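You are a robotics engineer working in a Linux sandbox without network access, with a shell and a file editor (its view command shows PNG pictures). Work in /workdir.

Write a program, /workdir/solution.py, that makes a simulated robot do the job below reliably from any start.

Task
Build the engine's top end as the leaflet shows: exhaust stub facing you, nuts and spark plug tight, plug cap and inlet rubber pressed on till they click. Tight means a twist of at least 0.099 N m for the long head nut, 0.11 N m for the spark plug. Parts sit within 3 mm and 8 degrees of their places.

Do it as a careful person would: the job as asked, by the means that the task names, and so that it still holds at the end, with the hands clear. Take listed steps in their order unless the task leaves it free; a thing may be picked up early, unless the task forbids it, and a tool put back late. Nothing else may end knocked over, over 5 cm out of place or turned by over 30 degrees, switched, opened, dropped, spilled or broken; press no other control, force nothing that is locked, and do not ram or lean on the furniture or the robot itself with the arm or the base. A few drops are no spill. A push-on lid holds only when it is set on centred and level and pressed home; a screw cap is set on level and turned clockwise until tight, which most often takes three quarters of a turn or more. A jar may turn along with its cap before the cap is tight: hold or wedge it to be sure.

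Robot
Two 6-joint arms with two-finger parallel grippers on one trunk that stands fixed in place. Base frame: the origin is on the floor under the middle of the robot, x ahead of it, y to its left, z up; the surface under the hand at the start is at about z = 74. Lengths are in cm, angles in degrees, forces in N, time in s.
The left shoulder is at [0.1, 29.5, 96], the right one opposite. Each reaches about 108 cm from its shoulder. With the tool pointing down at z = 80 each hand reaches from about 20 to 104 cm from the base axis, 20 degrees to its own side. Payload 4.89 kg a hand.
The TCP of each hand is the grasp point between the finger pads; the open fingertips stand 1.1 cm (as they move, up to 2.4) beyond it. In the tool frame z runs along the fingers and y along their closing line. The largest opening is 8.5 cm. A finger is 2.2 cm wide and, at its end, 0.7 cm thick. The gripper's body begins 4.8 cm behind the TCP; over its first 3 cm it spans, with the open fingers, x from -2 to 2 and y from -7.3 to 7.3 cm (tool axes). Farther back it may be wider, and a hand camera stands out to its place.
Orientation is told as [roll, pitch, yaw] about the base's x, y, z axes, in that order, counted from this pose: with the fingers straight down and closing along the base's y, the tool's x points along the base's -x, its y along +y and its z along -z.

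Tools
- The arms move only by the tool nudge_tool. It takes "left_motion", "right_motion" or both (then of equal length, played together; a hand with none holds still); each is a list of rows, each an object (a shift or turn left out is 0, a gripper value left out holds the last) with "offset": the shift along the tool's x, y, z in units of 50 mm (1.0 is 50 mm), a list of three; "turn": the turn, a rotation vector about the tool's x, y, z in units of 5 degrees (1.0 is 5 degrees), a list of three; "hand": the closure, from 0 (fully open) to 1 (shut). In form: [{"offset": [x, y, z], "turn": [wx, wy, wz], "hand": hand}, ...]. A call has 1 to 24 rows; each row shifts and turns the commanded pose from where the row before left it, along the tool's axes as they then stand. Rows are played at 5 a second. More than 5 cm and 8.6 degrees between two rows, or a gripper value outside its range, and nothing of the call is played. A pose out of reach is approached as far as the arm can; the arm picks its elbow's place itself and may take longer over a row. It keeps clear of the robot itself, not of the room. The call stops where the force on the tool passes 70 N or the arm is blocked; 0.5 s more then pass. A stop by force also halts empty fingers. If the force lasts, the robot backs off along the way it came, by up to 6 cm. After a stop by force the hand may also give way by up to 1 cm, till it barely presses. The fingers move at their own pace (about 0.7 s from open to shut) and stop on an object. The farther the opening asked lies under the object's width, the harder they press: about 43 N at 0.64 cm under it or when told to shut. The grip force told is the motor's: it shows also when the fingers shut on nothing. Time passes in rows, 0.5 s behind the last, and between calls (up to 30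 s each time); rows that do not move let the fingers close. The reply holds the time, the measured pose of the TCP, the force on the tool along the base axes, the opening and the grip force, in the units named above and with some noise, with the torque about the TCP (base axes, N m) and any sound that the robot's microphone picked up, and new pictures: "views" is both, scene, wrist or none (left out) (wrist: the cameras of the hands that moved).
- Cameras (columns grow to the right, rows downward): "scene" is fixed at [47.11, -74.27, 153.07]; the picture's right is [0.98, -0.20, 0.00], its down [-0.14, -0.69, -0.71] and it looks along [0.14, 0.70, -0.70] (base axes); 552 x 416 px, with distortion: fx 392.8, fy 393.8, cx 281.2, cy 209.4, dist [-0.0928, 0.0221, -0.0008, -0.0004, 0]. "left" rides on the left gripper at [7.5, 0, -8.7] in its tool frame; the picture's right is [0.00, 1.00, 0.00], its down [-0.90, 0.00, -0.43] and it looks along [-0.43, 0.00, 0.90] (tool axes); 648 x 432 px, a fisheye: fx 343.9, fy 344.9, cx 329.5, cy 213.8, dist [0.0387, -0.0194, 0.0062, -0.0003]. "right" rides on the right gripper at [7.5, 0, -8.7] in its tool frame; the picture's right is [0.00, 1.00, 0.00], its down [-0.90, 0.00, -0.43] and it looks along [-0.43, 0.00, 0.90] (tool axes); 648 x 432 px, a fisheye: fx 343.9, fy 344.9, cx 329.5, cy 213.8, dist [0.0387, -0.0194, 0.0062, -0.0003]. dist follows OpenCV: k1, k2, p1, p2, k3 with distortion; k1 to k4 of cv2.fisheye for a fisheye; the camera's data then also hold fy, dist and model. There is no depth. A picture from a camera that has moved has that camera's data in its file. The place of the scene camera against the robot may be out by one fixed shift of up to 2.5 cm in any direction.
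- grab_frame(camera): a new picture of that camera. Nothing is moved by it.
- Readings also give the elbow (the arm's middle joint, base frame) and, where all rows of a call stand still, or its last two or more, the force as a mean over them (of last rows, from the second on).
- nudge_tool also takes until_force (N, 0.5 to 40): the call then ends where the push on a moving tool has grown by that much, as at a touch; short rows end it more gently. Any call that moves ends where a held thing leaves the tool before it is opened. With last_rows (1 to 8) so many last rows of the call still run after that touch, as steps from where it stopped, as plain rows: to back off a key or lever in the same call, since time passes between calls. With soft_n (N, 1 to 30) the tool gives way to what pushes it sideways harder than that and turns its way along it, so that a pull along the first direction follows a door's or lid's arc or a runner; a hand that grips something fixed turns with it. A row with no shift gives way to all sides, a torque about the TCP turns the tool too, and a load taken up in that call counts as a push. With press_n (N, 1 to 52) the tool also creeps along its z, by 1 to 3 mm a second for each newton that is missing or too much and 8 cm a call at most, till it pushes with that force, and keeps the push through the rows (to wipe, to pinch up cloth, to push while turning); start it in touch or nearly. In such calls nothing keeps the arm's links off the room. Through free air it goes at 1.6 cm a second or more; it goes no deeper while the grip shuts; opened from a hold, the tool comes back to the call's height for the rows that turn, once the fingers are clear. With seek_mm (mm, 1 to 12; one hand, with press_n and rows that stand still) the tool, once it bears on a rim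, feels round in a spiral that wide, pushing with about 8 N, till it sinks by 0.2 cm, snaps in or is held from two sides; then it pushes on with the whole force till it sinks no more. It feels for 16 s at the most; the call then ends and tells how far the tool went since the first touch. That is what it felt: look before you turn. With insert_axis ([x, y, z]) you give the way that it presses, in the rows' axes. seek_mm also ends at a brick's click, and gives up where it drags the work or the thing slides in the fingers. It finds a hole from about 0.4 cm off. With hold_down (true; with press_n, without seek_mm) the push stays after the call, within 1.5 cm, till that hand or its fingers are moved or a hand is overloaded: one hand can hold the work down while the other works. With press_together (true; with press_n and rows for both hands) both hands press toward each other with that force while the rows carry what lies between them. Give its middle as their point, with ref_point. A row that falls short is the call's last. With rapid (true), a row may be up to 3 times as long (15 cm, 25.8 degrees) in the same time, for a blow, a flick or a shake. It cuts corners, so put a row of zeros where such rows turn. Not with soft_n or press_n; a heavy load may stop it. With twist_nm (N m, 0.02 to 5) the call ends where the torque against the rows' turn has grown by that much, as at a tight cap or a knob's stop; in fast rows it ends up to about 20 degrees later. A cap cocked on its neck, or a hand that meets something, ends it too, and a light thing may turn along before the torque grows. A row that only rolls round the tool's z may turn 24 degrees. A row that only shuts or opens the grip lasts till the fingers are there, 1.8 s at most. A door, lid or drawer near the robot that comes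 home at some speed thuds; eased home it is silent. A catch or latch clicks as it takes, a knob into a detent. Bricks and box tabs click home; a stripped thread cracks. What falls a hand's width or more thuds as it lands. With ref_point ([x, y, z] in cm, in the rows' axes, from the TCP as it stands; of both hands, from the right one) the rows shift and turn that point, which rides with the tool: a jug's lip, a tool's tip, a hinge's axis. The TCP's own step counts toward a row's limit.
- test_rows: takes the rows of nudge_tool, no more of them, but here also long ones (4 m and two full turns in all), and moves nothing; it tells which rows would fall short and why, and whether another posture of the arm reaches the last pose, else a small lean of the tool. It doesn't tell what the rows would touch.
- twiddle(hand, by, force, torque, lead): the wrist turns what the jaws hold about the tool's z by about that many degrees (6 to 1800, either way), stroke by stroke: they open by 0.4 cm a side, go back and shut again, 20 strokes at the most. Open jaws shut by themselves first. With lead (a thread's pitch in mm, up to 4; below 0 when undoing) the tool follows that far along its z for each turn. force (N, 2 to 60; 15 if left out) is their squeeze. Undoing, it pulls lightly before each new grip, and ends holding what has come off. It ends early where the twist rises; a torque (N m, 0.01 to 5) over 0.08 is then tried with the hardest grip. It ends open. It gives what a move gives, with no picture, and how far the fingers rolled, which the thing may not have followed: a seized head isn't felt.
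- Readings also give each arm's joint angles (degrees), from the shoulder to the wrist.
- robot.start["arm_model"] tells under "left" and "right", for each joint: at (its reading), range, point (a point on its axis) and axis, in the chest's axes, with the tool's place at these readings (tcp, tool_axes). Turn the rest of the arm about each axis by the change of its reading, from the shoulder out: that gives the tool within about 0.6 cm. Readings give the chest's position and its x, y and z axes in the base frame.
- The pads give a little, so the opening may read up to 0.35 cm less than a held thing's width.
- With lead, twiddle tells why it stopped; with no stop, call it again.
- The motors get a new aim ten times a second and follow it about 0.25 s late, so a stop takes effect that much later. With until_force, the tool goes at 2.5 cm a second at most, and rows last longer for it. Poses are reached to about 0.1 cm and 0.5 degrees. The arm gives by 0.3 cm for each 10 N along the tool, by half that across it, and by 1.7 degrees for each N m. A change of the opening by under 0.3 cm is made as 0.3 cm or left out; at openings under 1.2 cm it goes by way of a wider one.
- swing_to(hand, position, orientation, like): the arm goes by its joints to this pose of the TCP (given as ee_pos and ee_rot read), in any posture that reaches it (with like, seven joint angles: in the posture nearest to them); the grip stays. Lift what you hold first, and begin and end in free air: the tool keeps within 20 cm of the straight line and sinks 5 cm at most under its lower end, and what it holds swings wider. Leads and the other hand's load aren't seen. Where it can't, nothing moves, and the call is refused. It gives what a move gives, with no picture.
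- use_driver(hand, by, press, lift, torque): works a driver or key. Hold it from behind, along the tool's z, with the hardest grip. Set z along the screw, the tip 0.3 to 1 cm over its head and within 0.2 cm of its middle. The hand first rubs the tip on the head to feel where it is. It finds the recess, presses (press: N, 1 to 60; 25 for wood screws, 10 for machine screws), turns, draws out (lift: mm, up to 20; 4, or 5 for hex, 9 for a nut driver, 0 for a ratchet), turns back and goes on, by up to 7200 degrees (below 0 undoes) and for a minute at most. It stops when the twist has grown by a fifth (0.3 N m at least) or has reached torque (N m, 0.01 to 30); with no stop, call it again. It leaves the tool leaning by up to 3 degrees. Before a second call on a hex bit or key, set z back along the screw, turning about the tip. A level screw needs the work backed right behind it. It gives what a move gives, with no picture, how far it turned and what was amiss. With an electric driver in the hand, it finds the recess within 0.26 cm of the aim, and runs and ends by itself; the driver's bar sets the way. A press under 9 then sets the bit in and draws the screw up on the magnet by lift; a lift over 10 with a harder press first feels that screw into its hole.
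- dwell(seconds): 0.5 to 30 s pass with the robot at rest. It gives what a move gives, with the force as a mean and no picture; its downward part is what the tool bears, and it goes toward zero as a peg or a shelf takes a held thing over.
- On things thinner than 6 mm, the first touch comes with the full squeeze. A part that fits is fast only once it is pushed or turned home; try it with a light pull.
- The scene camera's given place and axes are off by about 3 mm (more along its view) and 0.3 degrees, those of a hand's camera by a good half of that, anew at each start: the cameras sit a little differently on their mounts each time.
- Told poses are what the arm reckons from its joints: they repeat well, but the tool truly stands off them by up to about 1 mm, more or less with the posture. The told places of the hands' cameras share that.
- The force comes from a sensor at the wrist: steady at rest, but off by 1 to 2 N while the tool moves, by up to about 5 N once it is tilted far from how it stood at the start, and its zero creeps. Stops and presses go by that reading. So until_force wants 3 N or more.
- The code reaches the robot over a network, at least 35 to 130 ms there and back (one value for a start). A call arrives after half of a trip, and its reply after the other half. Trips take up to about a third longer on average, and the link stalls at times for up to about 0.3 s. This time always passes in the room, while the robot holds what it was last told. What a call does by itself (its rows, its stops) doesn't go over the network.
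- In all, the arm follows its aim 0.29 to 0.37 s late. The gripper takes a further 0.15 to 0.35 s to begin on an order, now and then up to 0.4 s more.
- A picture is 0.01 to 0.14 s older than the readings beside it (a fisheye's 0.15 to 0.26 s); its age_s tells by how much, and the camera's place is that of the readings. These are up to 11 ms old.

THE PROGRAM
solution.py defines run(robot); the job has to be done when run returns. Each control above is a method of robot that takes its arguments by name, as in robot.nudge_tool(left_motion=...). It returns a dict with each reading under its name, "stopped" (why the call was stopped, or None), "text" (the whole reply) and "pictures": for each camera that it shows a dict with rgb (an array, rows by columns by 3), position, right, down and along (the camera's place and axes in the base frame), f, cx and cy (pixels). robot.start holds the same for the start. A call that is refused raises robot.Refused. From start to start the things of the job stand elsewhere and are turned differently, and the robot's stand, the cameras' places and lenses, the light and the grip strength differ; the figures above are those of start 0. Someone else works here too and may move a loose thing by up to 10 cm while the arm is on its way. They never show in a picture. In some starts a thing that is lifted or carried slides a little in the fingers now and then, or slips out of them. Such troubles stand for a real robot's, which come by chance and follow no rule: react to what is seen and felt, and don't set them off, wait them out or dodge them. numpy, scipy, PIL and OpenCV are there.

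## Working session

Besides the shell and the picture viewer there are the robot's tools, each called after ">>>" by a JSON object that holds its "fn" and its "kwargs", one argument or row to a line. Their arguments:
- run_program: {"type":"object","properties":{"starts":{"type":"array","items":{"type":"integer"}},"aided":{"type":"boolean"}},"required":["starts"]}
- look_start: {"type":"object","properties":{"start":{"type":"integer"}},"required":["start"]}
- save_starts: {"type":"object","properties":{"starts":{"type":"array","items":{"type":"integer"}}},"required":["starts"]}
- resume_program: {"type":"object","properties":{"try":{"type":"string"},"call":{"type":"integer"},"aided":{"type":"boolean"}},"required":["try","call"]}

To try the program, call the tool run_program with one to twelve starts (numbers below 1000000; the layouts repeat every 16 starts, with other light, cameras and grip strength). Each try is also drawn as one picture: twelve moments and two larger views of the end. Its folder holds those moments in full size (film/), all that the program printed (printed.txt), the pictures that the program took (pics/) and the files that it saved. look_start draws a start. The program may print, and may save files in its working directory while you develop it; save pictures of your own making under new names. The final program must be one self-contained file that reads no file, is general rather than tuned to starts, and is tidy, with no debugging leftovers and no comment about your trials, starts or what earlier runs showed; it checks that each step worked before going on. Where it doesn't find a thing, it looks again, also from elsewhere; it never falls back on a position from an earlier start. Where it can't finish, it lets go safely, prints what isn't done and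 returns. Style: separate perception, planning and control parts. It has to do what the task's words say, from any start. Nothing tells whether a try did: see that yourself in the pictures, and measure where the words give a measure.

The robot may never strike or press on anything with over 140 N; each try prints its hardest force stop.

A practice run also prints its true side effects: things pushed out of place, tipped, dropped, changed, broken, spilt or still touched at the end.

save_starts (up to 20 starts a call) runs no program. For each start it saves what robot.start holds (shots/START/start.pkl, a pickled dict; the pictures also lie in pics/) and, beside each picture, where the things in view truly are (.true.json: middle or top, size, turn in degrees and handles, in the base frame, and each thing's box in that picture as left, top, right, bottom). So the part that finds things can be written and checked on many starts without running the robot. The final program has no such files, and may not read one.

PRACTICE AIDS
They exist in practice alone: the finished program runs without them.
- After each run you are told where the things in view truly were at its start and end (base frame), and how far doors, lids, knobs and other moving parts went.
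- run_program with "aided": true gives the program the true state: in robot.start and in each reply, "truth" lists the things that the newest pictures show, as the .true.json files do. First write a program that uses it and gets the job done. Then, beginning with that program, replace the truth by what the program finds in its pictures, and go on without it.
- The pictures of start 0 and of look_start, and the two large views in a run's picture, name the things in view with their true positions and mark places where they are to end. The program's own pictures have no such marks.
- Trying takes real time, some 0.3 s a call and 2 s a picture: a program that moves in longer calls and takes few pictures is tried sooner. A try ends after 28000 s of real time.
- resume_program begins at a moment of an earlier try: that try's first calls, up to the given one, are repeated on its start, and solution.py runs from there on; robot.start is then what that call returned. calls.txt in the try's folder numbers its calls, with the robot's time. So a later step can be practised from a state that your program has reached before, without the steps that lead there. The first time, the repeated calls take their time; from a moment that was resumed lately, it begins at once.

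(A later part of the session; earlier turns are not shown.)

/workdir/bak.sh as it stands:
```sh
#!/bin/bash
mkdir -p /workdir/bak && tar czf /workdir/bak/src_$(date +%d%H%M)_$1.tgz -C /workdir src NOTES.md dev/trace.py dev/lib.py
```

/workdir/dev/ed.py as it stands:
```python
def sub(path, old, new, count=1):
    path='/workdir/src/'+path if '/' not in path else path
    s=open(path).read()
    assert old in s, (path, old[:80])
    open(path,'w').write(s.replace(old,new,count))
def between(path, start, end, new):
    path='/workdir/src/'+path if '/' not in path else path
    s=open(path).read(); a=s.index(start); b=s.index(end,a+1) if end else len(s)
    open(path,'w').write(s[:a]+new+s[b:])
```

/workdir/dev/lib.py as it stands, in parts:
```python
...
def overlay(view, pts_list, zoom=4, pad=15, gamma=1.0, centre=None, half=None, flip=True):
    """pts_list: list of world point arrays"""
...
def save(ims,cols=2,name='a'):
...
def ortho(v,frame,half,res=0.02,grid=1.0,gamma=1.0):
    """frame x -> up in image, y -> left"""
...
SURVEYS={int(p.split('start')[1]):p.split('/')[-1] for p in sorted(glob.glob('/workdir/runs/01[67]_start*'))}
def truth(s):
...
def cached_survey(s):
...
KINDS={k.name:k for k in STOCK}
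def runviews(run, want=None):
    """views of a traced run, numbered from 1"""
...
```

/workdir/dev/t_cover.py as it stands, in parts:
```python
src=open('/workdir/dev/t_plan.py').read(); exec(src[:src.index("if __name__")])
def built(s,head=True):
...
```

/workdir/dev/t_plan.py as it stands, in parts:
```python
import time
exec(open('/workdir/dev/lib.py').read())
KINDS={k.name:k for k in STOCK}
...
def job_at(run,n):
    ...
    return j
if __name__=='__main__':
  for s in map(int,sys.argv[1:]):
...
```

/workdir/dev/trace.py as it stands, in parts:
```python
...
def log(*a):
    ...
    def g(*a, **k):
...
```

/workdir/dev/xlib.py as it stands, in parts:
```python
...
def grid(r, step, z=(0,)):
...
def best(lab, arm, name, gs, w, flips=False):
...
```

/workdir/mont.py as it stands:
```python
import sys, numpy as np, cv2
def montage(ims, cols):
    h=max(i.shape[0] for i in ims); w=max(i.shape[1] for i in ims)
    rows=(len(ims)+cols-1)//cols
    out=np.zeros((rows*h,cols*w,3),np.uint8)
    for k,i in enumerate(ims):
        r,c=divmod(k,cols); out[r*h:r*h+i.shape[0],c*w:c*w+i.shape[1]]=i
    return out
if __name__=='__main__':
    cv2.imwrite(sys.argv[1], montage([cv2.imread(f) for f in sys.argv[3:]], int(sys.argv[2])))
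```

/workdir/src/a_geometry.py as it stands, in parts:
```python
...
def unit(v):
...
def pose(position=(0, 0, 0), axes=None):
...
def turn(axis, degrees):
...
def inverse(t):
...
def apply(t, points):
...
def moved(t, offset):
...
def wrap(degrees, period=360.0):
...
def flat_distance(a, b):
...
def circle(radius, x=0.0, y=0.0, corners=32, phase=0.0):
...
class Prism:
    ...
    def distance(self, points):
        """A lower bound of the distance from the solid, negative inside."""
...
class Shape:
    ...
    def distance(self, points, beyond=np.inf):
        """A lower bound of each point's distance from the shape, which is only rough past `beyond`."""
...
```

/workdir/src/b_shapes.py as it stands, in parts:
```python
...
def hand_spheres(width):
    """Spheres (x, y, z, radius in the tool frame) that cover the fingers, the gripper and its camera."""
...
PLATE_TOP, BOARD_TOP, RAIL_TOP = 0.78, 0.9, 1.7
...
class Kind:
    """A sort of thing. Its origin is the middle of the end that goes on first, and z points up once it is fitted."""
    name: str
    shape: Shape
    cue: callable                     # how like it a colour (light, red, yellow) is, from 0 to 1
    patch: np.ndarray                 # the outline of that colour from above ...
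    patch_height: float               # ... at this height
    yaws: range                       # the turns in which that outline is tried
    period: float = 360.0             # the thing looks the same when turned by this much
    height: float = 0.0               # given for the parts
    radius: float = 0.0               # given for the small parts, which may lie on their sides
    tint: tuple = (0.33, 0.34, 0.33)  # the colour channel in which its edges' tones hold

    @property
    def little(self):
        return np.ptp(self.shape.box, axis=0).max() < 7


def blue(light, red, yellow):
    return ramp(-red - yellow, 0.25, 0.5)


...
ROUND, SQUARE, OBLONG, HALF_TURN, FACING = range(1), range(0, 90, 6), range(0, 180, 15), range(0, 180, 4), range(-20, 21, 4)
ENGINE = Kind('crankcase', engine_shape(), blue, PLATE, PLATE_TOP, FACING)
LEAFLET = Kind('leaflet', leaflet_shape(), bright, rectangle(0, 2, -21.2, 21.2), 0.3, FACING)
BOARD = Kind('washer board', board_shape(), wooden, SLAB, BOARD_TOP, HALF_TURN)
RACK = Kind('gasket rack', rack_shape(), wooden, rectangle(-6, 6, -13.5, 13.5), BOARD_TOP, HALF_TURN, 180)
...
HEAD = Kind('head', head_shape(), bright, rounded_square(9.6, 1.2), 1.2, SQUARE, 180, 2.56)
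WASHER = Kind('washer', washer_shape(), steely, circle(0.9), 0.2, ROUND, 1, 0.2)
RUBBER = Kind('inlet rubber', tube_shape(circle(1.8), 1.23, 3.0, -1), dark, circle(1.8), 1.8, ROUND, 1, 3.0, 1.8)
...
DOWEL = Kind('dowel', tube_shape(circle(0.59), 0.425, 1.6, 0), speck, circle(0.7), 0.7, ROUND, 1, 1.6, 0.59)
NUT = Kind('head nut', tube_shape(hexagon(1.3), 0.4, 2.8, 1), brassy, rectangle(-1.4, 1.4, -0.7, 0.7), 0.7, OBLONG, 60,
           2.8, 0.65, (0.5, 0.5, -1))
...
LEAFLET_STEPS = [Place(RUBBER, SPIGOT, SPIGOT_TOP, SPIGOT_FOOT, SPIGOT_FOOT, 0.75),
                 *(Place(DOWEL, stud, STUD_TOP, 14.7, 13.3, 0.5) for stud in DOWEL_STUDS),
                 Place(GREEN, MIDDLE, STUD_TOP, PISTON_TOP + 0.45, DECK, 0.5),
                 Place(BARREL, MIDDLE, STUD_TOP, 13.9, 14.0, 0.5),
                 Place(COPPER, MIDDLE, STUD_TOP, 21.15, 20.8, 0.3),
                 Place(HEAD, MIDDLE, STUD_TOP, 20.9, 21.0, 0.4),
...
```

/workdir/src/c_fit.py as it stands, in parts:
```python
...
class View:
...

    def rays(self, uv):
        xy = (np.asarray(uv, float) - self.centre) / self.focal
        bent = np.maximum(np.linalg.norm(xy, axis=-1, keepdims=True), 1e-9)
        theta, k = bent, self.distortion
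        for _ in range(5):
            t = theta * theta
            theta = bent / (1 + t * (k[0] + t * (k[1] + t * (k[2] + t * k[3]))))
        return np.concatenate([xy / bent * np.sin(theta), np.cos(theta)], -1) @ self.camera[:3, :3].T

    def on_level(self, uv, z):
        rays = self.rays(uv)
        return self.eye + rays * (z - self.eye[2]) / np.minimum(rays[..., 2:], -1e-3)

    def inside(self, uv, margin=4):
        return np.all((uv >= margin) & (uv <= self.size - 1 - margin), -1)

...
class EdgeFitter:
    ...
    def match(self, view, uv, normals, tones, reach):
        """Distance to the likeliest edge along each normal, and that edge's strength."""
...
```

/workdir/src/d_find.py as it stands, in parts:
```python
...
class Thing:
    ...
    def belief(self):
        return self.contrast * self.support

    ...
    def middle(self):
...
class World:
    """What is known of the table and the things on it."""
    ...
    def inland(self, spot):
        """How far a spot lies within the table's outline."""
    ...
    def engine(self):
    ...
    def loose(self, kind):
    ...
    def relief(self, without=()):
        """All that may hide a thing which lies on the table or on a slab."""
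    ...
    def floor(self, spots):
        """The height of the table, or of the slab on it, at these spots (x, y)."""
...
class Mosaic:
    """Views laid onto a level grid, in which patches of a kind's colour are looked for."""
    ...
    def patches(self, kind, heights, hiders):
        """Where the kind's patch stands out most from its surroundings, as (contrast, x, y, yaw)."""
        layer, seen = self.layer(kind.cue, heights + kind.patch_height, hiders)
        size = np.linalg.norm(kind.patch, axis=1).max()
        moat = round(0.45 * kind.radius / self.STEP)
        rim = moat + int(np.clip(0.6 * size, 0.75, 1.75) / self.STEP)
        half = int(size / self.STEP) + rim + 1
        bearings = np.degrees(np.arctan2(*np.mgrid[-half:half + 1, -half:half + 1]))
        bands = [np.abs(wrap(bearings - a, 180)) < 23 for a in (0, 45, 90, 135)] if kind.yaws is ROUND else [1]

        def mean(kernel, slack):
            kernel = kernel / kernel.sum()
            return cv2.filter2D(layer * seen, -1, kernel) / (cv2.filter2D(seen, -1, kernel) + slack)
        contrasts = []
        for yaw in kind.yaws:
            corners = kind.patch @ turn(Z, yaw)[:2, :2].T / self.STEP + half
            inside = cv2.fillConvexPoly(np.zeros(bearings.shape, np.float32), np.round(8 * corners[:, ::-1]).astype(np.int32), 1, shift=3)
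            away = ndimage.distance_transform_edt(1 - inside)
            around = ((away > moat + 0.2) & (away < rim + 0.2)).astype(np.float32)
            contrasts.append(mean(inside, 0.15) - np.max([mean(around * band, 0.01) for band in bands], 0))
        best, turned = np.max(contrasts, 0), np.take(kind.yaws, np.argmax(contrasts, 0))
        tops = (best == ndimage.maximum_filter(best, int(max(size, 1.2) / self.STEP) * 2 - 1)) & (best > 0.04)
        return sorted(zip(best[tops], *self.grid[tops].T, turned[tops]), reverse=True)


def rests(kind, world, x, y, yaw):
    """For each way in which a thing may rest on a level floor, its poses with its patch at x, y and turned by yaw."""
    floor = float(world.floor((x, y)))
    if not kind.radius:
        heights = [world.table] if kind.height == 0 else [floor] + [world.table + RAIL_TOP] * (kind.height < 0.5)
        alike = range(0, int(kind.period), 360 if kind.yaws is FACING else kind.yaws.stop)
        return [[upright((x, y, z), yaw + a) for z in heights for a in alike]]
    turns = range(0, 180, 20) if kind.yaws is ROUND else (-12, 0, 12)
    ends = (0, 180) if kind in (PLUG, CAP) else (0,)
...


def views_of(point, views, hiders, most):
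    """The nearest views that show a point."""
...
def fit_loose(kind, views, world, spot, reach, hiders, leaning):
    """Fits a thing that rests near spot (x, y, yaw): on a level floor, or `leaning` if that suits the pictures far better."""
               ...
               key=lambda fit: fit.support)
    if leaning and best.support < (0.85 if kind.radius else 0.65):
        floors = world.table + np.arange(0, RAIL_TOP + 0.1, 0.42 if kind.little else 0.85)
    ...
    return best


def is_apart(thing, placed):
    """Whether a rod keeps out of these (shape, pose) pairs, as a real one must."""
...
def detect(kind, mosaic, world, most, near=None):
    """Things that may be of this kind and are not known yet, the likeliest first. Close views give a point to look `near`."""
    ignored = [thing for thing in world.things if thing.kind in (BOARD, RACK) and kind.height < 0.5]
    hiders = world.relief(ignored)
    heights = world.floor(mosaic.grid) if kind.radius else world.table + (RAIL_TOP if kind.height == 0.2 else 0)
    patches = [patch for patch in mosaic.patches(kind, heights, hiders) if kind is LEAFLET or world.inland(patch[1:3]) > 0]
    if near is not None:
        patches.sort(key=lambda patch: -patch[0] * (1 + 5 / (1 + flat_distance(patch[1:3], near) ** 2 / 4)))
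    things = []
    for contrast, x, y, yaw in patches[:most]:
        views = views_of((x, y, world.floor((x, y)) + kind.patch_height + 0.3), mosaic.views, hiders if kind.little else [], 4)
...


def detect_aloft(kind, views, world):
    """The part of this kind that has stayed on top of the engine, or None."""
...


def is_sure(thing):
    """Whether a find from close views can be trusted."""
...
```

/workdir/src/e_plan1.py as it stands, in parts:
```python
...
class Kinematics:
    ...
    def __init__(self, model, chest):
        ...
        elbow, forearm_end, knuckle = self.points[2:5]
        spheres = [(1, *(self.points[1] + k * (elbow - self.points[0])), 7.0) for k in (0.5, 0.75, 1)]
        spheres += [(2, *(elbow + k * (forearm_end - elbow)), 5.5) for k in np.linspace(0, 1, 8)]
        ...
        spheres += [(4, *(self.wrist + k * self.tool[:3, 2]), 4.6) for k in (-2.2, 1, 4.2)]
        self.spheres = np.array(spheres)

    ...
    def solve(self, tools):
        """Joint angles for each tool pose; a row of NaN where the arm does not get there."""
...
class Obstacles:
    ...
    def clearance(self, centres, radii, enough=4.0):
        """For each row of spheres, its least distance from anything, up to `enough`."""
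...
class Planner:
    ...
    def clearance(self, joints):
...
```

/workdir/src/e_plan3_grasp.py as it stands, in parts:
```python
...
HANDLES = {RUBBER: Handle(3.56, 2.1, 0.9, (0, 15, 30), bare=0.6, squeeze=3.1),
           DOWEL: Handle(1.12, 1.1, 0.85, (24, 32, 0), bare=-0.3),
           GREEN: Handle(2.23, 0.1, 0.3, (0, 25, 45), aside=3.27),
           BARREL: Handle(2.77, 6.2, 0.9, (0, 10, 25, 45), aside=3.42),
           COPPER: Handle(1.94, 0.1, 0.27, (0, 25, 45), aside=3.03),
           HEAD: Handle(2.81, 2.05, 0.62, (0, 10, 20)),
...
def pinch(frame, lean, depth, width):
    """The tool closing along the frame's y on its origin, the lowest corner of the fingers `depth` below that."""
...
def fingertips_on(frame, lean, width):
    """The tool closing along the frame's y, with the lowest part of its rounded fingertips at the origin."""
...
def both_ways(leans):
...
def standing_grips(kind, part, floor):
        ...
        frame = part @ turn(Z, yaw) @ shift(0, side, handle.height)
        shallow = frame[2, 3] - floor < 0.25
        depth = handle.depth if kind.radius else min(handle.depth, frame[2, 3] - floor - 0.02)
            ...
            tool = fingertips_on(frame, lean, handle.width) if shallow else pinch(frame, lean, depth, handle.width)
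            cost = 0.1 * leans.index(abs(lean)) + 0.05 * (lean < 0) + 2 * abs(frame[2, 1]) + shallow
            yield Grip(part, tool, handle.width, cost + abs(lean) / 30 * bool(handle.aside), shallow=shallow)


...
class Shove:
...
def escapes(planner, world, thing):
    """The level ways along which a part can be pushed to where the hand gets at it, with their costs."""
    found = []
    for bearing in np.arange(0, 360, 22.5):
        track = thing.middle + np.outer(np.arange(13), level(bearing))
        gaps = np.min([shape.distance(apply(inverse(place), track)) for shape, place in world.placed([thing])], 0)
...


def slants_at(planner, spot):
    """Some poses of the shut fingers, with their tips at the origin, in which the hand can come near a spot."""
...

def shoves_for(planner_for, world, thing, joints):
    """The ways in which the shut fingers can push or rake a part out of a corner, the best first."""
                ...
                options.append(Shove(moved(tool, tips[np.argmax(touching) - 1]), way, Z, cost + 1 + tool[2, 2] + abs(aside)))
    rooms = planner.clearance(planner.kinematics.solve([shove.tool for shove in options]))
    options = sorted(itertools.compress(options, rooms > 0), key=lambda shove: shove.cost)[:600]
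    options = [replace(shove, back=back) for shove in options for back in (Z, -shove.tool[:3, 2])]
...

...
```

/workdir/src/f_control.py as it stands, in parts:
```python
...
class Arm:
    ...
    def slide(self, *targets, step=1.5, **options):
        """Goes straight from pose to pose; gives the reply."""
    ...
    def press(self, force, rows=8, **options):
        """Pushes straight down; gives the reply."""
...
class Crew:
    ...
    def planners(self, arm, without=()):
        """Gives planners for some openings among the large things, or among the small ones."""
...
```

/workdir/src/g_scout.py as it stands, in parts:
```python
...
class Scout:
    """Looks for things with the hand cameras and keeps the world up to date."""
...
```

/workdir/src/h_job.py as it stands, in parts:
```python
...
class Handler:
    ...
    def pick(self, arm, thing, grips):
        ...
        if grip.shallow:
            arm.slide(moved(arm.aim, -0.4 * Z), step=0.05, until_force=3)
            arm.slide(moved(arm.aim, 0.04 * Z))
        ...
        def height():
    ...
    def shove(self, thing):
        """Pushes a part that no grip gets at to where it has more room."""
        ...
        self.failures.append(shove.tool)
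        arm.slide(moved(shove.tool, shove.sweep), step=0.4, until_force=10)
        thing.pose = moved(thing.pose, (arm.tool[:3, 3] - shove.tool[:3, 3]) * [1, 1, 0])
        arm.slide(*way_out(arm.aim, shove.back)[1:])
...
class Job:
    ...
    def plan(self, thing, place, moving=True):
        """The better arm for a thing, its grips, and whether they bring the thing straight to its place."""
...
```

```bash
cd /workdir; cat > dev/lg.py <<'E'
"""lg.py RUN from to [d(ots)] [width] : lines of a log between two call numbers, capped"""
import sys,glob,re
L=open(glob.glob(f'/workdir/runs/{sys.argv[1]}*/log.txt')[0]).read().split('\n'); a,b=int(sys.argv[2]),int(sys.argv[3]); dots='d' in sys.argv[4:5]; w=int(sys.argv[5]) if len(sys.argv)>5 else 150
out=[]
for l in L:
    m=re.match(r' *(\d+) +[\d.]+ (.*)',l)
    if m and a<=int(m[1])<=b and (dots or not m[2].startswith('   .')) and not m[2].startswith('   route'): out.append(m[1]+' '+re.sub(' +',' ',re.sub(r'hardest press.*|the commanded pose.*','',m[2]))[:w])
print('\n'.join(out[:45])+('\n...' if len(out)>45 else ''))
E
python3 - <<'E'
exec(open('dev/ed.py').read())
# (a) margins for the arm's links
between('e_plan1.py',"        spheres = [(1, *(self.points[1]","        self.spheres = np.array(spheres)","""        spheres = [(1, *(self.points[1] + k * (elbow - self.points[0])), 8.0) for k in (0.5, 0.75, 1)]
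        spheres += [(2, *(elbow + k * (forearm_end - elbow)), 6.5) for k in np.linspace(0, 1, 8)]
        spheres += [(3, *(forearm_end + k * (knuckle - forearm_end)), 5.6) for k in (-0.3, 0.35, 0.7)]
        spheres += [(3, *(knuckle + k * (self.wrist - knuckle)), 5.2) for k in (-0.22, 0.1, 0.4, 0.7)]
        spheres += [(4, *(self.wrist + k * self.tool[:3, 2]), 4.9) for k in (-2.2, 1, 4.2)]
""")
# (b) shallow grips stand on the floor, whatever the fit's height
between('e_plan3_grasp.py',"        shallow = frame[2, 3] - floor < 0.25","            cost = 0.1 * leans","""        room = frame[2, 3] - floor
        shallow, depth = room < 0.25, handle.depth if kind.radius else min(handle.depth, room - 0.02)
        leans = (25, 33) if shallow else handle.leans
        for lean in both_ways(leans):
            tool = (fingertips_on(moved(frame, (0.2 - room) * Z), lean, handle.width) if shallow
                    else pinch(frame, lean, depth, handle.width))
""")
sub('h_job.py',"arm.slide(moved(arm.aim, -0.4 * Z), step=0.05, until_force=3)","arm.slide(moved(arm.aim, -0.5 * Z), step=0.05, until_force=3)")
# (d) shoves
sub('e_plan3_grasp.py',"for bearing in np.arange(0, 360, 22.5):\n        track","for bearing in np.arange(0, 360, 7.5):\n        track")
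between('e_plan3_grasp.py',"def shoves_for(","    rooms = planner.clearance(planner.kinematics.solve([shove.tool","""def shove_start(thing, tool, way, aside, height):
    \"\"\"Where the shut fingers begin a shove: on top of a flat part, or behind any other at this height. May be None.\"\"\"
    hand = hand_spheres(0.0)
    centres = apply(tool, hand[:, :3])
    lowest = min(centres - hand[:, 3:] * Z, key=lambda point: point[2])
    if thing.kind.flat:
        return moved(tool, thing.middle + HANDLES[thing.kind].aside * unit(way) + 0.2 * Z - lowest)
    tips = (*thing.middle[:2], height - lowest[2]) + aside * unit(np.cross(Z, way)) - np.outer(np.arange(12, 0, -0.4), unit(way))
    touching = (thing.kind.shape.distance(apply(inverse(thing.pose), tips[:, None] + centres), 3) - hand[:, 3]).min(1) < 0.1
    return moved(tool, tips[np.argmax(touching) - 2]) if touching.any() and not touching[:2].any() and lowest[2] > -0.9 else None


def shoves_for(planner_for, world, thing, joints):
    \"\"\"The ways in which the shut fingers can push, rake or drag a part out of a corner, the best first.\"\"\"
    planner, draw = planner_for((0.0,), False), np.random.default_rng(0)
    bottom = max(apply(thing.pose, thing.kind.shape.corners)[:, 2].min(), float(world.floor(thing.middle)))
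    ways, tools, options = escapes(planner, world, thing), slants_at(planner, thing.middle + Z), []
    for _ in range(min(4000, 8 * len(ways) * len(tools))):
        (cost, way), tool = ways[draw.integers(len(ways))], draw.choice(tools)
        aside, lift = draw.uniform((-1.4, 0.2), (1.4, 0.55))
        start = shove_start(thing, tool, way, aside, bottom + lift)
        if start is not None:
            options.append(Shove(start, way, Z, cost + 1 + tool[2, 2] + 0.7 * abs(aside) + lift))
""")
sub('e_plan3_grasp.py',"key=lambda shove: shove.cost)[:600]","key=lambda shove: shove.cost)[:900]")
sub('b_shapes.py',"""        return np.ptp(self.shape.box, axis=0).max() < 7
""","""        return np.ptp(self.shape.box, axis=0).max() < 7

    @property
    def flat(self):
        return 0 < self.height < 0.5
""")
sub('h_job.py',"""        arm.slide(moved(shove.tool, shove.sweep), step=0.4, until_force=10)
""","""        if thing.kind.flat:
            arm.slide(moved(arm.aim, -0.6 * Z), step=0.05, until_force=4)
            arm.slide(moved(arm.aim, -0.12 * Z))
        arm.slide(moved(arm.aim, shove.sweep), step=0.4, until_force=12)
""")
sub('d_find.py',"[world.table + RAIL_TOP] * (kind.height < 0.5)","[world.table + RAIL_TOP] * kind.flat")
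sub('d_find.py',"if thing.kind in (BOARD, RACK) and kind.height < 0.5]","if thing.kind in (BOARD, RACK) and kind.height < 0.5]")
sub('d_find.py',"(RAIL_TOP if kind.height == 0.2 else 0)","RAIL_TOP * kind.flat")
between('c_fit.py',"    def on_level(","    def inside(","")
E
grep -n "\.rays(" src/*.py dev/lib.py | head -4; cat > dev/t_a.py <<'E'
src=open('/workdir/dev/t_plan.py').read(); exec(src[:src.index("if __name__")])
def sh(j,t):
    for arm in j.crew.arms:
        t0=time.time(); S=shoves_for(j.crew.planners(arm,[t]),j.world,t,arm.joints); print('  ',arm.side,len(S),'%.0fs'%(time.time()-t0))
        for x in S[:2]: print('     %.2f'%x.cost,x.sweep.round(1),'z',x.tool[:3,2].round(2),'y',x.tool[:3,1].round(2),'tip',(apply(x.tool,(0,0,2.42))-t.middle).round(1))
j,v=job_at('029_start49',232); w=j.world
t=min(w.loose(NUT),key=lambda t:flat_distance(t.middle,(86,3.4))); sh(j,t)
place=[p for p in LEAFLET_STEPS if p.kind is WASHER][0]; w.things=[t for t in w.things if t.kind is not NUT and t.kind is not WASHER]
for xy in ((79.2,-12.8),(76.3,-12.9),(86.6,3),(72.3,0),(89.8,5.9),(95,3),(79,12)):
    t=Thing(WASHER,pose((*xy,73.97))); w.things.append(t); a,g,d=j.plan(t,place); print(xy,a.side,g and round(g[0].cost,2),d)
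    if not g: sh(j,t)
    w.things.remove(t)
E
OMP_NUM_THREADS=1 python3 dev/t_a.py
```

```text
dev/lib.py:54:        r=v.rays(np.array([647-uv[0],431-uv[1]] if flip else uv,float));M=np.eye(3)-np.outer(r,r);A+=M;b+=M@v.eye
   left 44 10s
     1.14 [ 1.6 11.9  0. ] z [-0.23 -0.63 -0.74] y [ 0.69 -0.65  0.33] tip [ 0.8 -2.9 -0.1]
     1.20 [ 1.6 11.9  0. ] z [-0.23 -0.63 -0.74] y [ 0.69 -0.65  0.33] tip [ 0.8 -2.9 -0.1]
   right 0 6s
(79.2, -12.8) right 2.03 True
(76.3, -12.9) right 2.18 True
(86.6, 3) left [] False
   left 421 10s
     0.00 [1.  7.9 0. ] z [-0.1  -0.56 -0.82] y [ 0.31  0.76 -0.56] tip [ 0.8 -0.9  0.7]
     0.02 [1.  7.9 0. ] z [-0.1  -0.56 -0.82] y [ 0.31  0.76 -0.56] tip [ 0.8 -0.9  0.7]
   right 14 5s
     1.16 [  1.6 -11.9   0. ] z [-0.23  0.63 -0.74] y [ 0.56 -0.54 -0.63] tip [0.5 1.  0.9]
     1.18 [  1.6 -11.9   0. ] z [-0.23  0.63 -0.74] y [ 0.56 -0.54 -0.63] tip [0.5 1.  0.9]
(72.3, 0) right 2.07 True
(89.8, 5.9) left 1.85 True
(95, 3) left 1.69 True
(79, 12) left 1.92 True
```

```bash
cd /workdir; python3 - <<'E'
exec(open('dev/ed.py').read())
s=open('src/c_fit.py').read(); a=s.index("    def rays("); b=s.index("    def inside(")
body=s[a:b]; open('src/c_fit.py','w').write(s[:a]+s[b:])
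import textwrap
open('dev/lib.py','a').write(textwrap.dedent(body)+"View.rays=rays\n")
E
grep -h "TRUE" runs/029_start46/log.txt | awk '$1>560 && $1<845' | cut -c1-100; grep -h "detect washer" runs/029_start46/log.txt | awk '$1>759' | cut -c1-140 | head -8
cat > dev/t_a.py <<'E'
exec(open('/workdir/dev/lib.py').read())
ims=[]
for run,rng,p in (('029_start49',range(80,136),(79.2,-12.8,74.2)),('029_start48',range(140,200),(73.3,-16.6,74.2)),('029_start48',range(126,200),(89.8,5.9,74.2)),('029_start50',range(130,230),(70.7,-55.5,74.2))):
    V=runviews(run,set(rng)); ok=[v for v in V.values() if views_of(p,[v],v.world.relief([t for t in v.world.things if t.kind is WASHER]),1)]
    ok.sort(key=lambda v:np.linalg.norm(v.eye-p)); ok=[ok[i] for i in np.linspace(0,len(ok)-1,12).astype(int)] if ok else []
    for v in ok:
        im=ortho(v,pose(p),2.4,0.05,0); cv2.putText(im,'%d:%d'%(v.n,np.linalg.norm(v.eye-p)),(1,10),0,0.38,(0,0,255),1); ims.append(im)
save(ims,12)
E
OMP_NUM_THREADS=1 python3 dev/t_a.py
```

```text
 577 1374.0 TRUE [58.2, -38.1, 75.0] t0
 616 1456.7 TRUE [67.5, -9.9, 96.1] t0
 636 1500.5 TRUE [74.3, -21.9, 74.1] t180
 671 1593.3 TRUE [74.1, -21.6, 74.1] t180
 697 1652.5 TRUE [67.4, -4.1, 96.1] t0
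 716 1691.7 TRUE [74.1, -21.7, 74.1] t180
 764 1783.7 TRUE [82.4, -1.4, 74.1] t0
 768 1793.0 detect washer v[164, 165]: [ 69.53 -20.95  74.88] c0.13 s0.36 z1.00; [ 70.29 -17.31  75.8 ] c0.08 s0.12 z1.00
 775 1815.9 detect washer v[166, 167]: [58.85 -5.72 74.93] c0.35 s0.91 z0.82; [ 69.54 -20.96  74.9 ] c0.14 s0.33 z1.00; [71.34 -6.2  74.88] 
 782 1844.8 detect washer v[168, 169]: [67.06  5.09 75.45] c0.07 s0.94 z0.29
 788 1859.0 detect washer v[170, 171]: [70.28 -0.46 74.1 ] c0.13 s0.32 z1.00; [59.41  0.76 75.8 ] c0.08 s0.28 z1.00
 796 1886.2 detect washer v[172, 173]: [59.33 -0.2  74.89] c0.11 s0.40 z1.00; [69.59 -0.17 74.88] c0.13 s0.31 z1.00
 803 1909.3 detect washer v[174, 175]: [50.56 12.37 74.09] c0.10 s0.37 z1.00; [59.1   0.15 74.89] c0.07 s0.30 z1.00; [69.57 -0.02 74.89] c0.
 829 1969.2 detect washer v[182, 183]: [ 69.65 -20.8   74.88] c0.17 s0.49 z1.00; [ 59.4  -20.87  74.88] c0.11 s0.39 z1.00; [69.69  0.01 74.8
 835 1995.5 detect washer v[184, 185]: [ 59.36 -20.87  74.88] c0.22 s0.45 z1.00; [ 69.6  -20.9   74.89] c0.22 s0.29 z1.00
```

View /workdir/v/a.png

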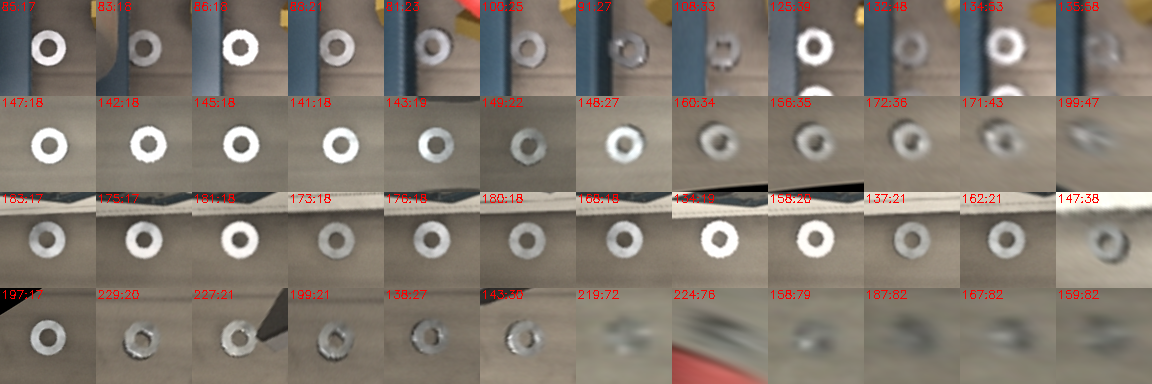

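```bash
cd /workdir; python3 - <<'E'
exec(open('dev/ed.py').read())
sub('b_shapes.py',"""    tint: tuple = (0.33, 0.34, 0.33)  # the colour channel in which its edges' tones hold
""","""    tint: tuple = (0.33, 0.34, 0.33)  # the colour channel in which its edges' tones hold
    hole: float = 0.0                 # the radius of a hole in the patch
""")
sub('b_shapes.py',"circle(0.9), 0.2, ROUND, 1, 0.2)","circle(0.8), 0.2, ROUND, 1, 0.2, hole=0.45)")
between('d_find.py',"        bearings = np.degrees(np.arctan2(*np.mgrid","        def mean(","""        cells = np.mgrid[-half:half + 1, -half:half + 1]
        bearings, radii = np.degrees(np.arctan2(*cells)), np.hypot(*cells) * self.STEP
        bands = [np.abs(wrap(bearings - a, 180)) < 23 for a in (0, 45, 90, 135)] if kind.yaws is ROUND else [1]
        holes = [np.float32(radii < 0.6 * kind.hole)] * (kind.hole > 0)

""")
between('d_find.py',"            around = ((away > moat","        best, turned","""            around = ((away > moat + 0.2) & (away < rim + 0.2)).astype(np.float32)
            contrasts.append(mean(inside * (radii >= kind.hole), 0.15)
                             - np.max([mean(part, 0.01) for part in holes + [around * band for band in bands]], 0))
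""")
between('d_find.py',"    heights = world.floor(mosaic.grid) if kind.radius","    if near is not None:\n        patches.sort","""    floors = [world.floor(mosaic.grid) if kind.little else world.table] + [world.table + RAIL_TOP] * kind.flat
    patches = sorted((patch for floor in floors for patch in mosaic.patches(kind, floor, hiders)), reverse=True)
    patches = [patch for i, patch in enumerate(patches[:40]) if (kind is LEAFLET or world.inland(patch[1:3]) > 0)
               and all(flat_distance(patch[1:3], better[1:3]) > 1.2 * kind.flat * kind.patch.max() for better in patches[:i])]
""")
sub('d_find.py',"    if leaning and best.support <","    if leaning and len(views) > 1 and best.support <")
E
grep -n "survey" dev/*.py | cut -c1-110 | head -8; cat > dev/t_w.py <<'E'
import time
exec(open('/workdir/dev/lib.py').read())
def show(F,ps): return ' '.join('%s%.2f*%.2f'%('T' if any(flat_distance(f.middle,p)<.7 for p in ps) else 'f',f.contrast,f.support)+('/z%.1f'%f.pose[2,2] if f.pose[2,2]<.98 else '') for f in F)
if 'c' in sys.argv:
  for run,pairs,ps in (('029_start49',[(80,81),(82,83),(84,85),(104,105),(106,107),(108,109),(110,111),(154,155),(156,157),(166,167),(186,187),(220,221),(92,93),range(120,128),range(128,136),range(204,212)],[(79.2,-12.8),(76.3,-12.9),(75.2,-12.9),(71.6,-32)]),('029_start48',[(144,145),(186,187),(190,191),(196,197)],[(73.3,-16.6),(89.8,5.9)]),('029_start46',[(164,165),(166,167),(168,169),range(174,182)],[(82.4,-1.4)])):
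    V=runviews(run,{n for p in pairs for n in p})
    for ns in pairs:
        vs=[V[n] for n in ns]; w=vs[0].world; w.things=[t for t in w.things if t.fitted or t.kind is not WASHER]; t0=time.time()
        if len(ns)==2:
            A=sum(np.eye(3)-np.outer(a,a) for v in vs for a in [(v.camera@turn(X,6))[:3,2]]); near=np.linalg.solve(A,sum((np.eye(3)-np.outer(a,a))@v.eye for v in vs for a in [(v.camera@turn(X,6))[:3,2]]))
            F=detect(WASHER,Mosaic(vs,near[:2]-17,near[:2]+17,74),w,3,near)
        else: near=w.engine[:3,3]; F=detect(WASHER,Mosaic(vs,*(near[:2]+Scout.AREA),74),w,6)
        print(run[-2:],ns,'d%.0f'%min(flat_distance(near,p) for p in ps),'%.0fs'%(time.time()-t0),show(F,ps))
if 's' in sys.argv:
  for s in sorted(SURVEYS):
    vs,_=cached_survey(s); w=World(74.0)
    th,w.outline=pickle.load(open(f'/workdir/dev/world{s}.pkl','rb')); w.things=[Thing(KINDS[n],p) for n,p in th]
    ps=[t['centre'] for t in truth(s) if 'washer' in t['name'] and t['centre'][2]>75.5 and 'head' in t['name']]+[t.middle for t in w.loose(WASHER)]; w.things=[t for t in w.things if t.kind not in (WASHER,DOWEL)]
    print(s,show(detect(WASHER,Mosaic(vs,*(w.engine[:2,3]+Scout.AREA),74),w,8),ps))
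E
(OMP_NUM_THREADS=1 python3 dev/t_w.py s > v/s.txt 2>&1 &) ; OMP_NUM_THREADS=1 python3 dev/t_w.py c; sleep 20; cat v/s.txt
```

```text
dev/_state.py:8:    job.scout.surveys = 1; job.world.outline = np.array(STATE['outline'], np.float32)
dev/lib.py:107:def survey_views(s):
dev/lib.py:115:def cached_survey(s):
dev/lib.py:116:    if not _SV: _SV.update(pickle.load(open('/workdir/dev/surveys.pkl','rb')))
dev/mkresume.py:22:    job.scout.surveys = 1; job.world.outline = np.array(STATE['outline'], np.float32)
dev/t_board.py:3:    views,e=cached_survey(s); m=e.pose[:3,3] if hasattr(e,'pose') else e[:3,3]
dev/t_cop.py:8:    views,e=cached_survey(s); m=e.pose[:3,3] if hasattr(e,'pose') else e[:3,3]
dev/t_table.py:4:    views,e=cached_survey(s); m=e.pose[:3,3] if hasattr(e,'pose') else e[:3,3]
49 (80, 81) d6 0s f0.54*0.94 T0.20*0.92
49 (82, 83) d0 0s T0.40*0.89
49 (84, 85) d8 0s f0.50*0.93 T0.44*0.94 f0.11*0.49
49 (104, 105) d2 0s T0.22*0.87 T0.22*0.86 T0.05*0.85
49 (106, 107) d8 0s T0.08*0.91
49 (108, 109) d8 2s T0.21*0.78 T0.17*0.73 f0.07*0.77/z0.0
49 (110, 111) d22 0s 
49 (154, 155) d11 0s T0.27*0.91 T0.16*0.93 T0.12*0.93
49 (156, 157) d11 0s f0.14*0.50 f0.10*0.54 f0.06*0.58
49 (166, 167) d8 0s T0.20*0.81 T0.17*0.85 T0.11*0.81
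49 (186, 187) d18 0s f0.04*0.48 f0.05*0.42
49 (220, 221) d8 0s T0.09*0.90 T0.09*0.87 f0.08*0.47
49 (92, 93) d0 0s T0.61*0.97
49 range(120, 128) d16 1s T0.07*0.88 f0.05*0.52
49 range(128, 136) d16 1s T0.16*0.81 T0.05*0.81
49 range(204, 212) d16 1s T0.23*0.97 T0.14*0.97 T0.06*0.97
48 (144, 145) d0 0s T0.63*0.97
48 (186, 187) d8 0s T0.21*0.77 f0.06*0.29 f0.05*0.32
48 (190, 191) d8 0s T0.33*0.80 f0.06*0.37 f0.05*0.37
48 (196, 197) d0 0s T0.21*0.79
46 (164, 165) d23 0s f0.07*0.39
46 (166, 167) d23 2s f0.25*0.39 f0.12*0.39 f0.06*0.26
46 (168, 169) d24 0s 
46 range(174, 182) d19 1s f0.05*0.89 f0.05*0.18
1 T0.11*0.84 T0.05*0.84 f0.12*0.27 f0.05*0.44
3 T0.14*0.78 T0.05*0.85 T0.04*0.88 f0.04*0.33
5 T0.15*0.82 T0.13*0.90 T0.12*0.89 T0.11*0.93 f0.10*0.31
6 T0.23*0.93 T0.19*0.94 T0.18*0.90 T0.17*0.93 f0.08*0.30 f0.05*0.45
8 T0.11*0.83 T0.09*0.87 f0.04*0.34
10 T0.17*0.91 T0.11*0.82 T0.09*0.87 T0.07*0.89 f0.07*0.43
12 T0.22*0.95 T0.17*0.96 T0.14*0.96 T0.11*0.95 f0.16*0.24 f0.08*0.30
14 T0.24*0.88 T0.21*0.89 T0.18*0.92 T0.16*0.97 f0.07*0.72
16 T0.19*0.85 T0.10*0.89 f0.10*0.86 T0.10*0.79 T0.06*0.89 f0.09*0.41
18 T0.13*0.86 T0.10*0.84 T0.10*0.83 T0.08*0.83 f0.12*0.39 f0.11*0.39
20 f0.09*0.42 T0.04*0.68
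23 T0.12*0.72 T0.08*0.81 T0.05*0.84
25 T0.13*0.83 T0.11*0.89 T0.09*0.88 T0.07*0.86
27 f0.10*0.78 T0.05*0.80 T0.04*0.84
```

```bash
cd /workdir; python3 - <<'E'
exec(open('dev/ed.py').read())
sub('b_shapes.py',"""    hole: float = 0.0                 # the radius of a hole in the patch
""","""    rigour: int = 1                   # how much its edges count against its colour
""")
sub('b_shapes.py',"circle(0.8), 0.2, ROUND, 1, 0.2, hole=0.45)","circle(0.85), 0.2, ROUND, 1, 0.2, rigour=2)")
between('d_find.py',"        cells = np.mgrid","        def mean(","""        bearings = np.degrees(np.arctan2(*np.mgrid[-half:half + 1, -half:half + 1]))
        bands = [np.abs(wrap(bearings - a, 180)) < 23 for a in (0, 45, 90, 135)] if kind.yaws is ROUND else [1]

""")
between('d_find.py',"            contrasts.append(mean(inside * (radii","        best, turned","""            contrasts.append(mean(inside, 0.15) - np.max([mean(around * band, 0.01) for band in bands], 0))
""")
sub('d_find.py',"return self.contrast * self.support","return self.contrast * self.support ** self.kind.rigour")
sub('d_find.py',"for contrast, x, y, yaw in patches[:most]:","for contrast, x, y, yaw in patches[:most * kind.rigour]:")
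sub('dev/t_w.py',"'%s%.2f*%.2f'%('T' if any(flat_distance(f.middle,p)<.7 for p in ps) else 'f',f.contrast,f.support)","'%s%.2f(%.0f)'%('T' if any(flat_distance(f.middle,p)<.7 for p in ps) else 'f',f.belief,100*f.support)")
sub('dev/t_w.py',"for f in F)","for f in F[:6] if f.belief>0.025)")
E
(OMP_NUM_THREADS=1 python3 dev/t_w.py s > v/s.txt 2>&1 &) ; OMP_NUM_THREADS=1 python3 dev/t_w.py c; sleep 25; cat v/s.txt
```

```text
49 (80, 81) d6 2s f0.38(94) T0.10(92)
49 (82, 83) d0 0s T0.23(89)
49 (84, 85) d8 4s f0.35(93) T0.29(94) f0.03(51)
49 (104, 105) d2 5s T0.10(87) T0.09(86) T0.05(85) f0.03(31)
49 (106, 107) d8 6s f0.05(79)/z0.5
49 (108, 109) d8 2s T0.09(78) T0.05(73) f0.04(59)
49 (110, 111) d22 0s f0.05(48) f0.04(55)
49 (154, 155) d11 0s T0.13(91) f0.06(61) f0.03(46) f0.03(48) f0.03(47)
49 (156, 157) d11 0s f0.04(55) f0.04(47) f0.04(50) f0.03(52) f0.03(41)
49 (166, 167) d8 3s T0.10(81) T0.08(85) T0.06(81)
49 (186, 187) d18 4s f0.05(75)/z-0.1
49 (220, 221) d8 6s T0.05(87) T0.05(90) f0.03(47) f0.03(68)/z0.6
49 (92, 93) d0 0s T0.47(97)
49 range(120, 128) d16 2s T0.04(88) f0.03(54) f0.03(50)
49 range(128, 136) d16 2s T0.08(81) f0.04(79) f0.03(41) f0.03(50) f0.03(40)
49 range(204, 212) d16 2s T0.18(97) T0.09(97) f0.05(50) f0.04(42) f0.03(44) f0.03(46)
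48 (144, 145) d0 0s T0.48(97)
48 (186, 187) d8 0s T0.14(77) T0.08(77)
48 (190, 191) d8 4s T0.20(80) T0.07(80) f0.05(89)/z0.7 f0.05(95)/z0.4
48 (196, 197) d0 0s T0.10(79)
46 (164, 165) d23 6s f0.03(36)
46 (166, 167) d23 4s f0.07(40) f0.04(40) f0.03(42)
46 (168, 169) d24 0s 
46 range(174, 182) d19 2s f0.04(43) f0.04(50)
1 T0.23(88) T0.22(84) T0.21(84) T0.15(79) f0.05(49) f0.04(48)
3 T0.24(88) T0.23(85) T0.22(88) T0.21(78) f0.03(41) f0.03(37)
5 T0.29(93) T0.28(90) T0.27(89) T0.25(82) f0.05(49) f0.04(43)
6 T0.39(93) T0.36(93) T0.36(94) T0.34(90) f0.05(50) f0.04(44)
8 T0.25(90) T0.23(87) T0.23(83) T0.19(85) f0.10(87) f0.05(51)
10 T0.30(91) T0.26(87) T0.26(89) T0.26(82) f0.03(38)
12 T0.38(96) T0.37(95) T0.37(95) T0.34(96) f0.06(54) f0.05(48)
14 T0.41(97) T0.39(88) T0.38(89) T0.38(92) f0.04(40) f0.04(72)
16 T0.30(89) T0.28(89) T0.27(85) T0.21(79) f0.05(86) f0.04(46)
18 T0.27(86) T0.26(83) T0.24(83) T0.24(84) f0.05(46) f0.03(43)
20 T0.21(85) T0.21(80) T0.19(78) T0.15(68)
23 T0.27(90) T0.24(84) T0.23(81) T0.20(72) f0.06(86) f0.05(48)
25 T0.28(90) T0.27(87) T0.24(83) T0.24(87) f0.06(85) f0.05(56)
27 T0.24(84) T0.24(82) T0.22(80) T0.21(77) f0.06(78) f0.04(60)
```

```bash
cd /workdir; python3 - <<'E'
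exec(open('dev/ed.py').read())
sub('b_shapes.py',"""    rigour: int = 1                   # how much its edges count against its colour
""","""    hole: float = 0.0                 # the radius of a hole in the patch
    rigour: int = 1                   # how much its edges count against its colour
""")
sub('b_shapes.py',"circle(0.85), 0.2, ROUND, 1, 0.2, rigour=2)","circle(0.8), 0.2, ROUND, 1, 0.2, hole=0.45, rigour=2)")
between('d_find.py',"        bearings = np.degrees(np.arctan2(*np.mgrid","        bands = ","""        cells = np.mgrid[-half:half + 1, -half:half + 1]
        bearings, solid = np.degrees(np.arctan2(*cells)), np.hypot(*cells) * self.STEP >= kind.hole
""")
sub('d_find.py',"contrasts.append(mean(inside, 0.15)","contrasts.append(mean(inside * solid, 0.15)")
between('d_find.py',"    patches = sorted((patch for floor","def detect_aloft","""    patches = [patch for floor in floors for patch in mosaic.patches(kind, floor, hiders) if kind is LEAFLET or world.inland(patch[1:3]) > 0]
    patches.sort(key=lambda patch: -patch[0] * (1 if near is None else 1 + 5 / (1 + flat_distance(patch[1:3], near) ** 2 / 4)))
    things = []
    for contrast, x, y, yaw in patches[:most * len(floors)]:
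        views = views_of((x, y, world.floor((x, y)) + kind.patch_height + 0.3), mosaic.views, hiders if kind.little else [], 4)
        if views:
            leaning = near is not None and len(views) > 1 and (contrast > 0.12 or not kind.little)
            fit = fit_loose(kind, views, world, (x, y, yaw), {ENGINE: 5, LEAFLET: 8}.get(kind, 1.2), hiders, leaning)
            thing = Thing(kind, fit.pose, contrast, fit.support)
            if is_apart(thing, hiders):
                things.append(thing)
                if near is not None and is_sure(thing) and flat_distance(thing.middle, near) < 1:
                    break
    things.sort(key=lambda thing: -thing.belief)
    return [thing for i, thing in enumerate(things) if all(flat_distance(thing.middle, better.middle) > 1 for better in things[:i])]


""")
sub('d_find.py',"    if leaning and len(views) > 1 and best.support <","    if leaning and best.support <")
sub('d_find.py',"""        return sorted(zip(best[tops], *self.grid[tops].T, turned[tops]), reverse=True)""","""        return list(zip(best[tops], *self.grid[tops].T, turned[tops]))""")
E
(OMP_NUM_THREADS=1 python3 dev/t_w.py s > v/s.txt 2>&1 &) ; OMP_NUM_THREADS=1 python3 dev/t_w.py c; sleep 25; cut -c1-62 v/s.txt
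```

```text
49 (80, 81) d6 4s f0.48(94) T0.17(92)
49 (82, 83) d0 0s T0.32(89)
49 (84, 85) d8 4s f0.44(93) T0.39(94)
49 (104, 105) d2 6s T0.17(87) T0.16(86)
49 (106, 107) d8 3s T0.07(91)
49 (108, 109) d8 4s T0.12(78) T0.09(73)
49 (110, 111) d22 0s f0.05(48)
49 (154, 155) d11 0s T0.23(91) T0.14(93) f0.05(61) f0.03(46)
49 (156, 157) d11 0s f0.05(55) f0.04(47) f0.03(41)
49 (166, 167) d8 3s T0.13(81) T0.12(85)
49 (186, 187) d18 2s f0.03(42)
49 (220, 221) d8 1s T0.07(90) T0.06(87) f0.03(47)
49 (92, 93) d0 0s T0.58(97)
49 range(120, 128) d16 2s T0.06(88) f0.03(54) f0.03(50)
49 range(128, 136) d16 2s T0.11(81) f0.03(50) f0.03(41) f0.03(41)
49 range(204, 212) d16 2s T0.22(97) T0.13(97) f0.04(50) f0.03(42) f0.03(44) f0.03(50)
48 (144, 145) d0 0s T0.60(97)
48 (186, 187) d8 0s T0.15(77)
48 (190, 191) d8 0s T0.25(80)
48 (196, 197) d0 0s T0.13(79)
46 (164, 165) d23 4s f0.03(36)
46 (166, 167) d23 2s f0.07(43) f0.04(42)
46 (168, 169) d24 0s 
46 range(174, 182) d19 2s f0.03(44) f0.03(46)
1 T0.23(88) T0.23(84) T0.22(84) T0.16(79) f0.04(49) f0.03(48)
3 T0.25(88) T0.24(85) T0.23(88) T0.23(78) f0.03(49)
5 T0.31(93) T0.30(90) T0.29(89) T0.27(82) f0.04(49) f0.03(43)
6 T0.42(93) T0.39(94) T0.39(93) T0.37(90) f0.04(49) f0.03(44)
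8 T0.26(90) T0.24(87) T0.24(83) T0.20(85) f0.04(50) f0.03(40)
10 T0.33(91) T0.28(87) T0.28(89) T0.28(82)
12 T0.41(95) T0.41(96) T0.39(95) T0.36(96) f0.05(54) f0.04(48)
14 T0.44(97) T0.42(88) T0.41(89) T0.41(92) f0.03(40) f0.03(44)
16 T0.31(89) T0.29(89) T0.29(85) T0.22(79) f0.03(46) f0.03(37)
18 T0.29(86) T0.27(83) T0.25(83) T0.25(84) f0.03(46) f0.03(44)
20 T0.21(80) T0.21(85) T0.19(78) T0.16(68)
23 T0.28(91) T0.25(84) T0.24(81) T0.21(72) f0.04(48) f0.03(45)
25 T0.30(89) T0.28(86) T0.26(83) T0.26(88) f0.04(56) f0.03(45)
27 T0.25(84) T0.24(82) T0.23(80) T0.22(77) f0.06(78) f0.04(60)
```

```bash
cd /workdir; ./bak.sh washer_ring >/dev/null; python3 dev/lg.py 029_start37 268 358 n 170 | grep -v "^[0-9]* plan\|detect [a-ce-z]" | head -14; echo; python3 dev/lg.py 029_start46 186 207 d 150 | tail -9; grep -A1 "^ 207 .*SETBACK" runs/029_start46/log.txt | tail -1 | cut -c1-330
```

```text
268 DROP dowel [ 80.93 -21.98 95.39] rel [ -3.52 -24.78 21.39]
268 SETBACK the right arm did not get through (dropped on purpose)
273 TRUE [76.3, -25.6, 76.5] t0
276 detect dowel v[59, 60]: 
282 detect dowel v[61, 62]: 
282 SETBACK the dowel is not where it seemed to be
308 detect dowel v[69, 70]: [102.58 -9.73 74.59] c0.16 s0.44 z0.00
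315 detect dowel v[71, 72]: [102.68 -9.98 74.8 ] c0.07 s0.21 z1.00
322 detect dowel v[73, 74]: [103.55 -9.5 74.59] c0.07 s0.28 z0.00
322 SETBACK the dowel is not where it seemed to be
349 detect dowel v[81, 82]: [68.74 26.21 74.59] c0.37 s0.79 z0.00; [98.96 47.09 74.8 ] c0.23 s0.43 z1.00
357 detect dowel v[83, 84]: [69.32 26.24 74.59] c0.24 s0.79 z-0.00
357 -- shove [69.32 26.24 74.59]
357 SETBACK neither hand gets to the part

192  . r 17 [ 52.6 -16.57 82.79] w 8.51 g 0.1 F [-0.7 0.5 -0.8] Tz -0.02 
194 detect dowel v[37, 38]: [57.03 -4.16 74.59] c0.19 s0.75 z-0.00; [ 47.44 -31.34 74.59] c0.16 s0.71 z0.00
196  . r 2 [ 53.3 -10.82 84.71] w 8.51 g 0.1 F [-0.6 -0.6 -1. ] Tz 0.02 
201  . r 22 [52.98 1.02 85.41] w 8.51 g 0.1 F [-0.1 0.3 -0.1] Tz -0.07 
203 detect dowel v[39, 40]: [39.04 9.14 74.59] c0.12 s0.52 z-0.00; [57.16 -3.49 74.59] c0.12 s0.48 z-0.00
204  . r 16 [49.57 -0.44 86.53] w 8.51 g 0.1 F [-0.6 0.6 -1.2] Tz -0.1 
207  . r 23 [48.2 3.23 89.62] w 8.51 g 0.0 F [-0.6 0.7 -0.8] Tz -0.12 right hand out of reach, approached as far as the arm can: row 14 (row 14: the arm w
207 SETBACK the right arm did not get through (None)
207 plan right cost 3.17 lean 12 open 2.9 direct False
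 207  510.0    route [[44.0, 29.0, 110.0, 152.0, 126.0, -74.0], [54.0, 35.0, 98.0, 129.0, 149.0, -142.0], [54.0, 43.0, 99.0, 138.0, 149.0, -142.0]] target [47.88  4.07 82.38] z[ 0.67 -0.53 -0.52] y33 at [48.2   3.23 89.62] z[ 0.65 -0.51 -0.56] y22 [  53.1   34.4  100.1  132.4  145.8 -132.4]
```

```bash
cd /workdir; grep "^ 207 .*out of reach" runs/029_start46/log.txt | cut -c95-400; grep -h "out of reach" runs/*/log.txt | sed 's/.*out of reach//' | cut -c30-150 | sed 's/[0-9]\+/N/g' | sort | uniq -c | sort -rn | head -4; cat > dev/t_a.py <<'E'
exec(open('/workdir/dev/lib.py').read())
ims=[]
for run,ns,p in (('029_start37',(59,60,61,62),(76.3,-25.6,76.3)),('029_start37',(83,84),(69.3,26.2,74.6)),('029_start46',(37,38,39,40),(57.1,-3.8,74.6))):
    V=runviews(run,set(ns))
    for n in ns: im=overlay(V[n],[],3,centre=p,half=40); cv2.putText(im,str(n),(2,14),0,0.5,(0,0,255),1); ims.append(im)
save(ims,5)
E
OMP_NUM_THREADS=1 python3 dev/t_a.py
```

```text
 out of reach, approached as far as the arm can: row 14 (row 14: the arm would meet the robot's body; short by 0.3 cm and 3.0 degrees)
      5 m can: row N (row N: the arm would meet the robot's body; short by N.N cm and N.N degrees)
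```

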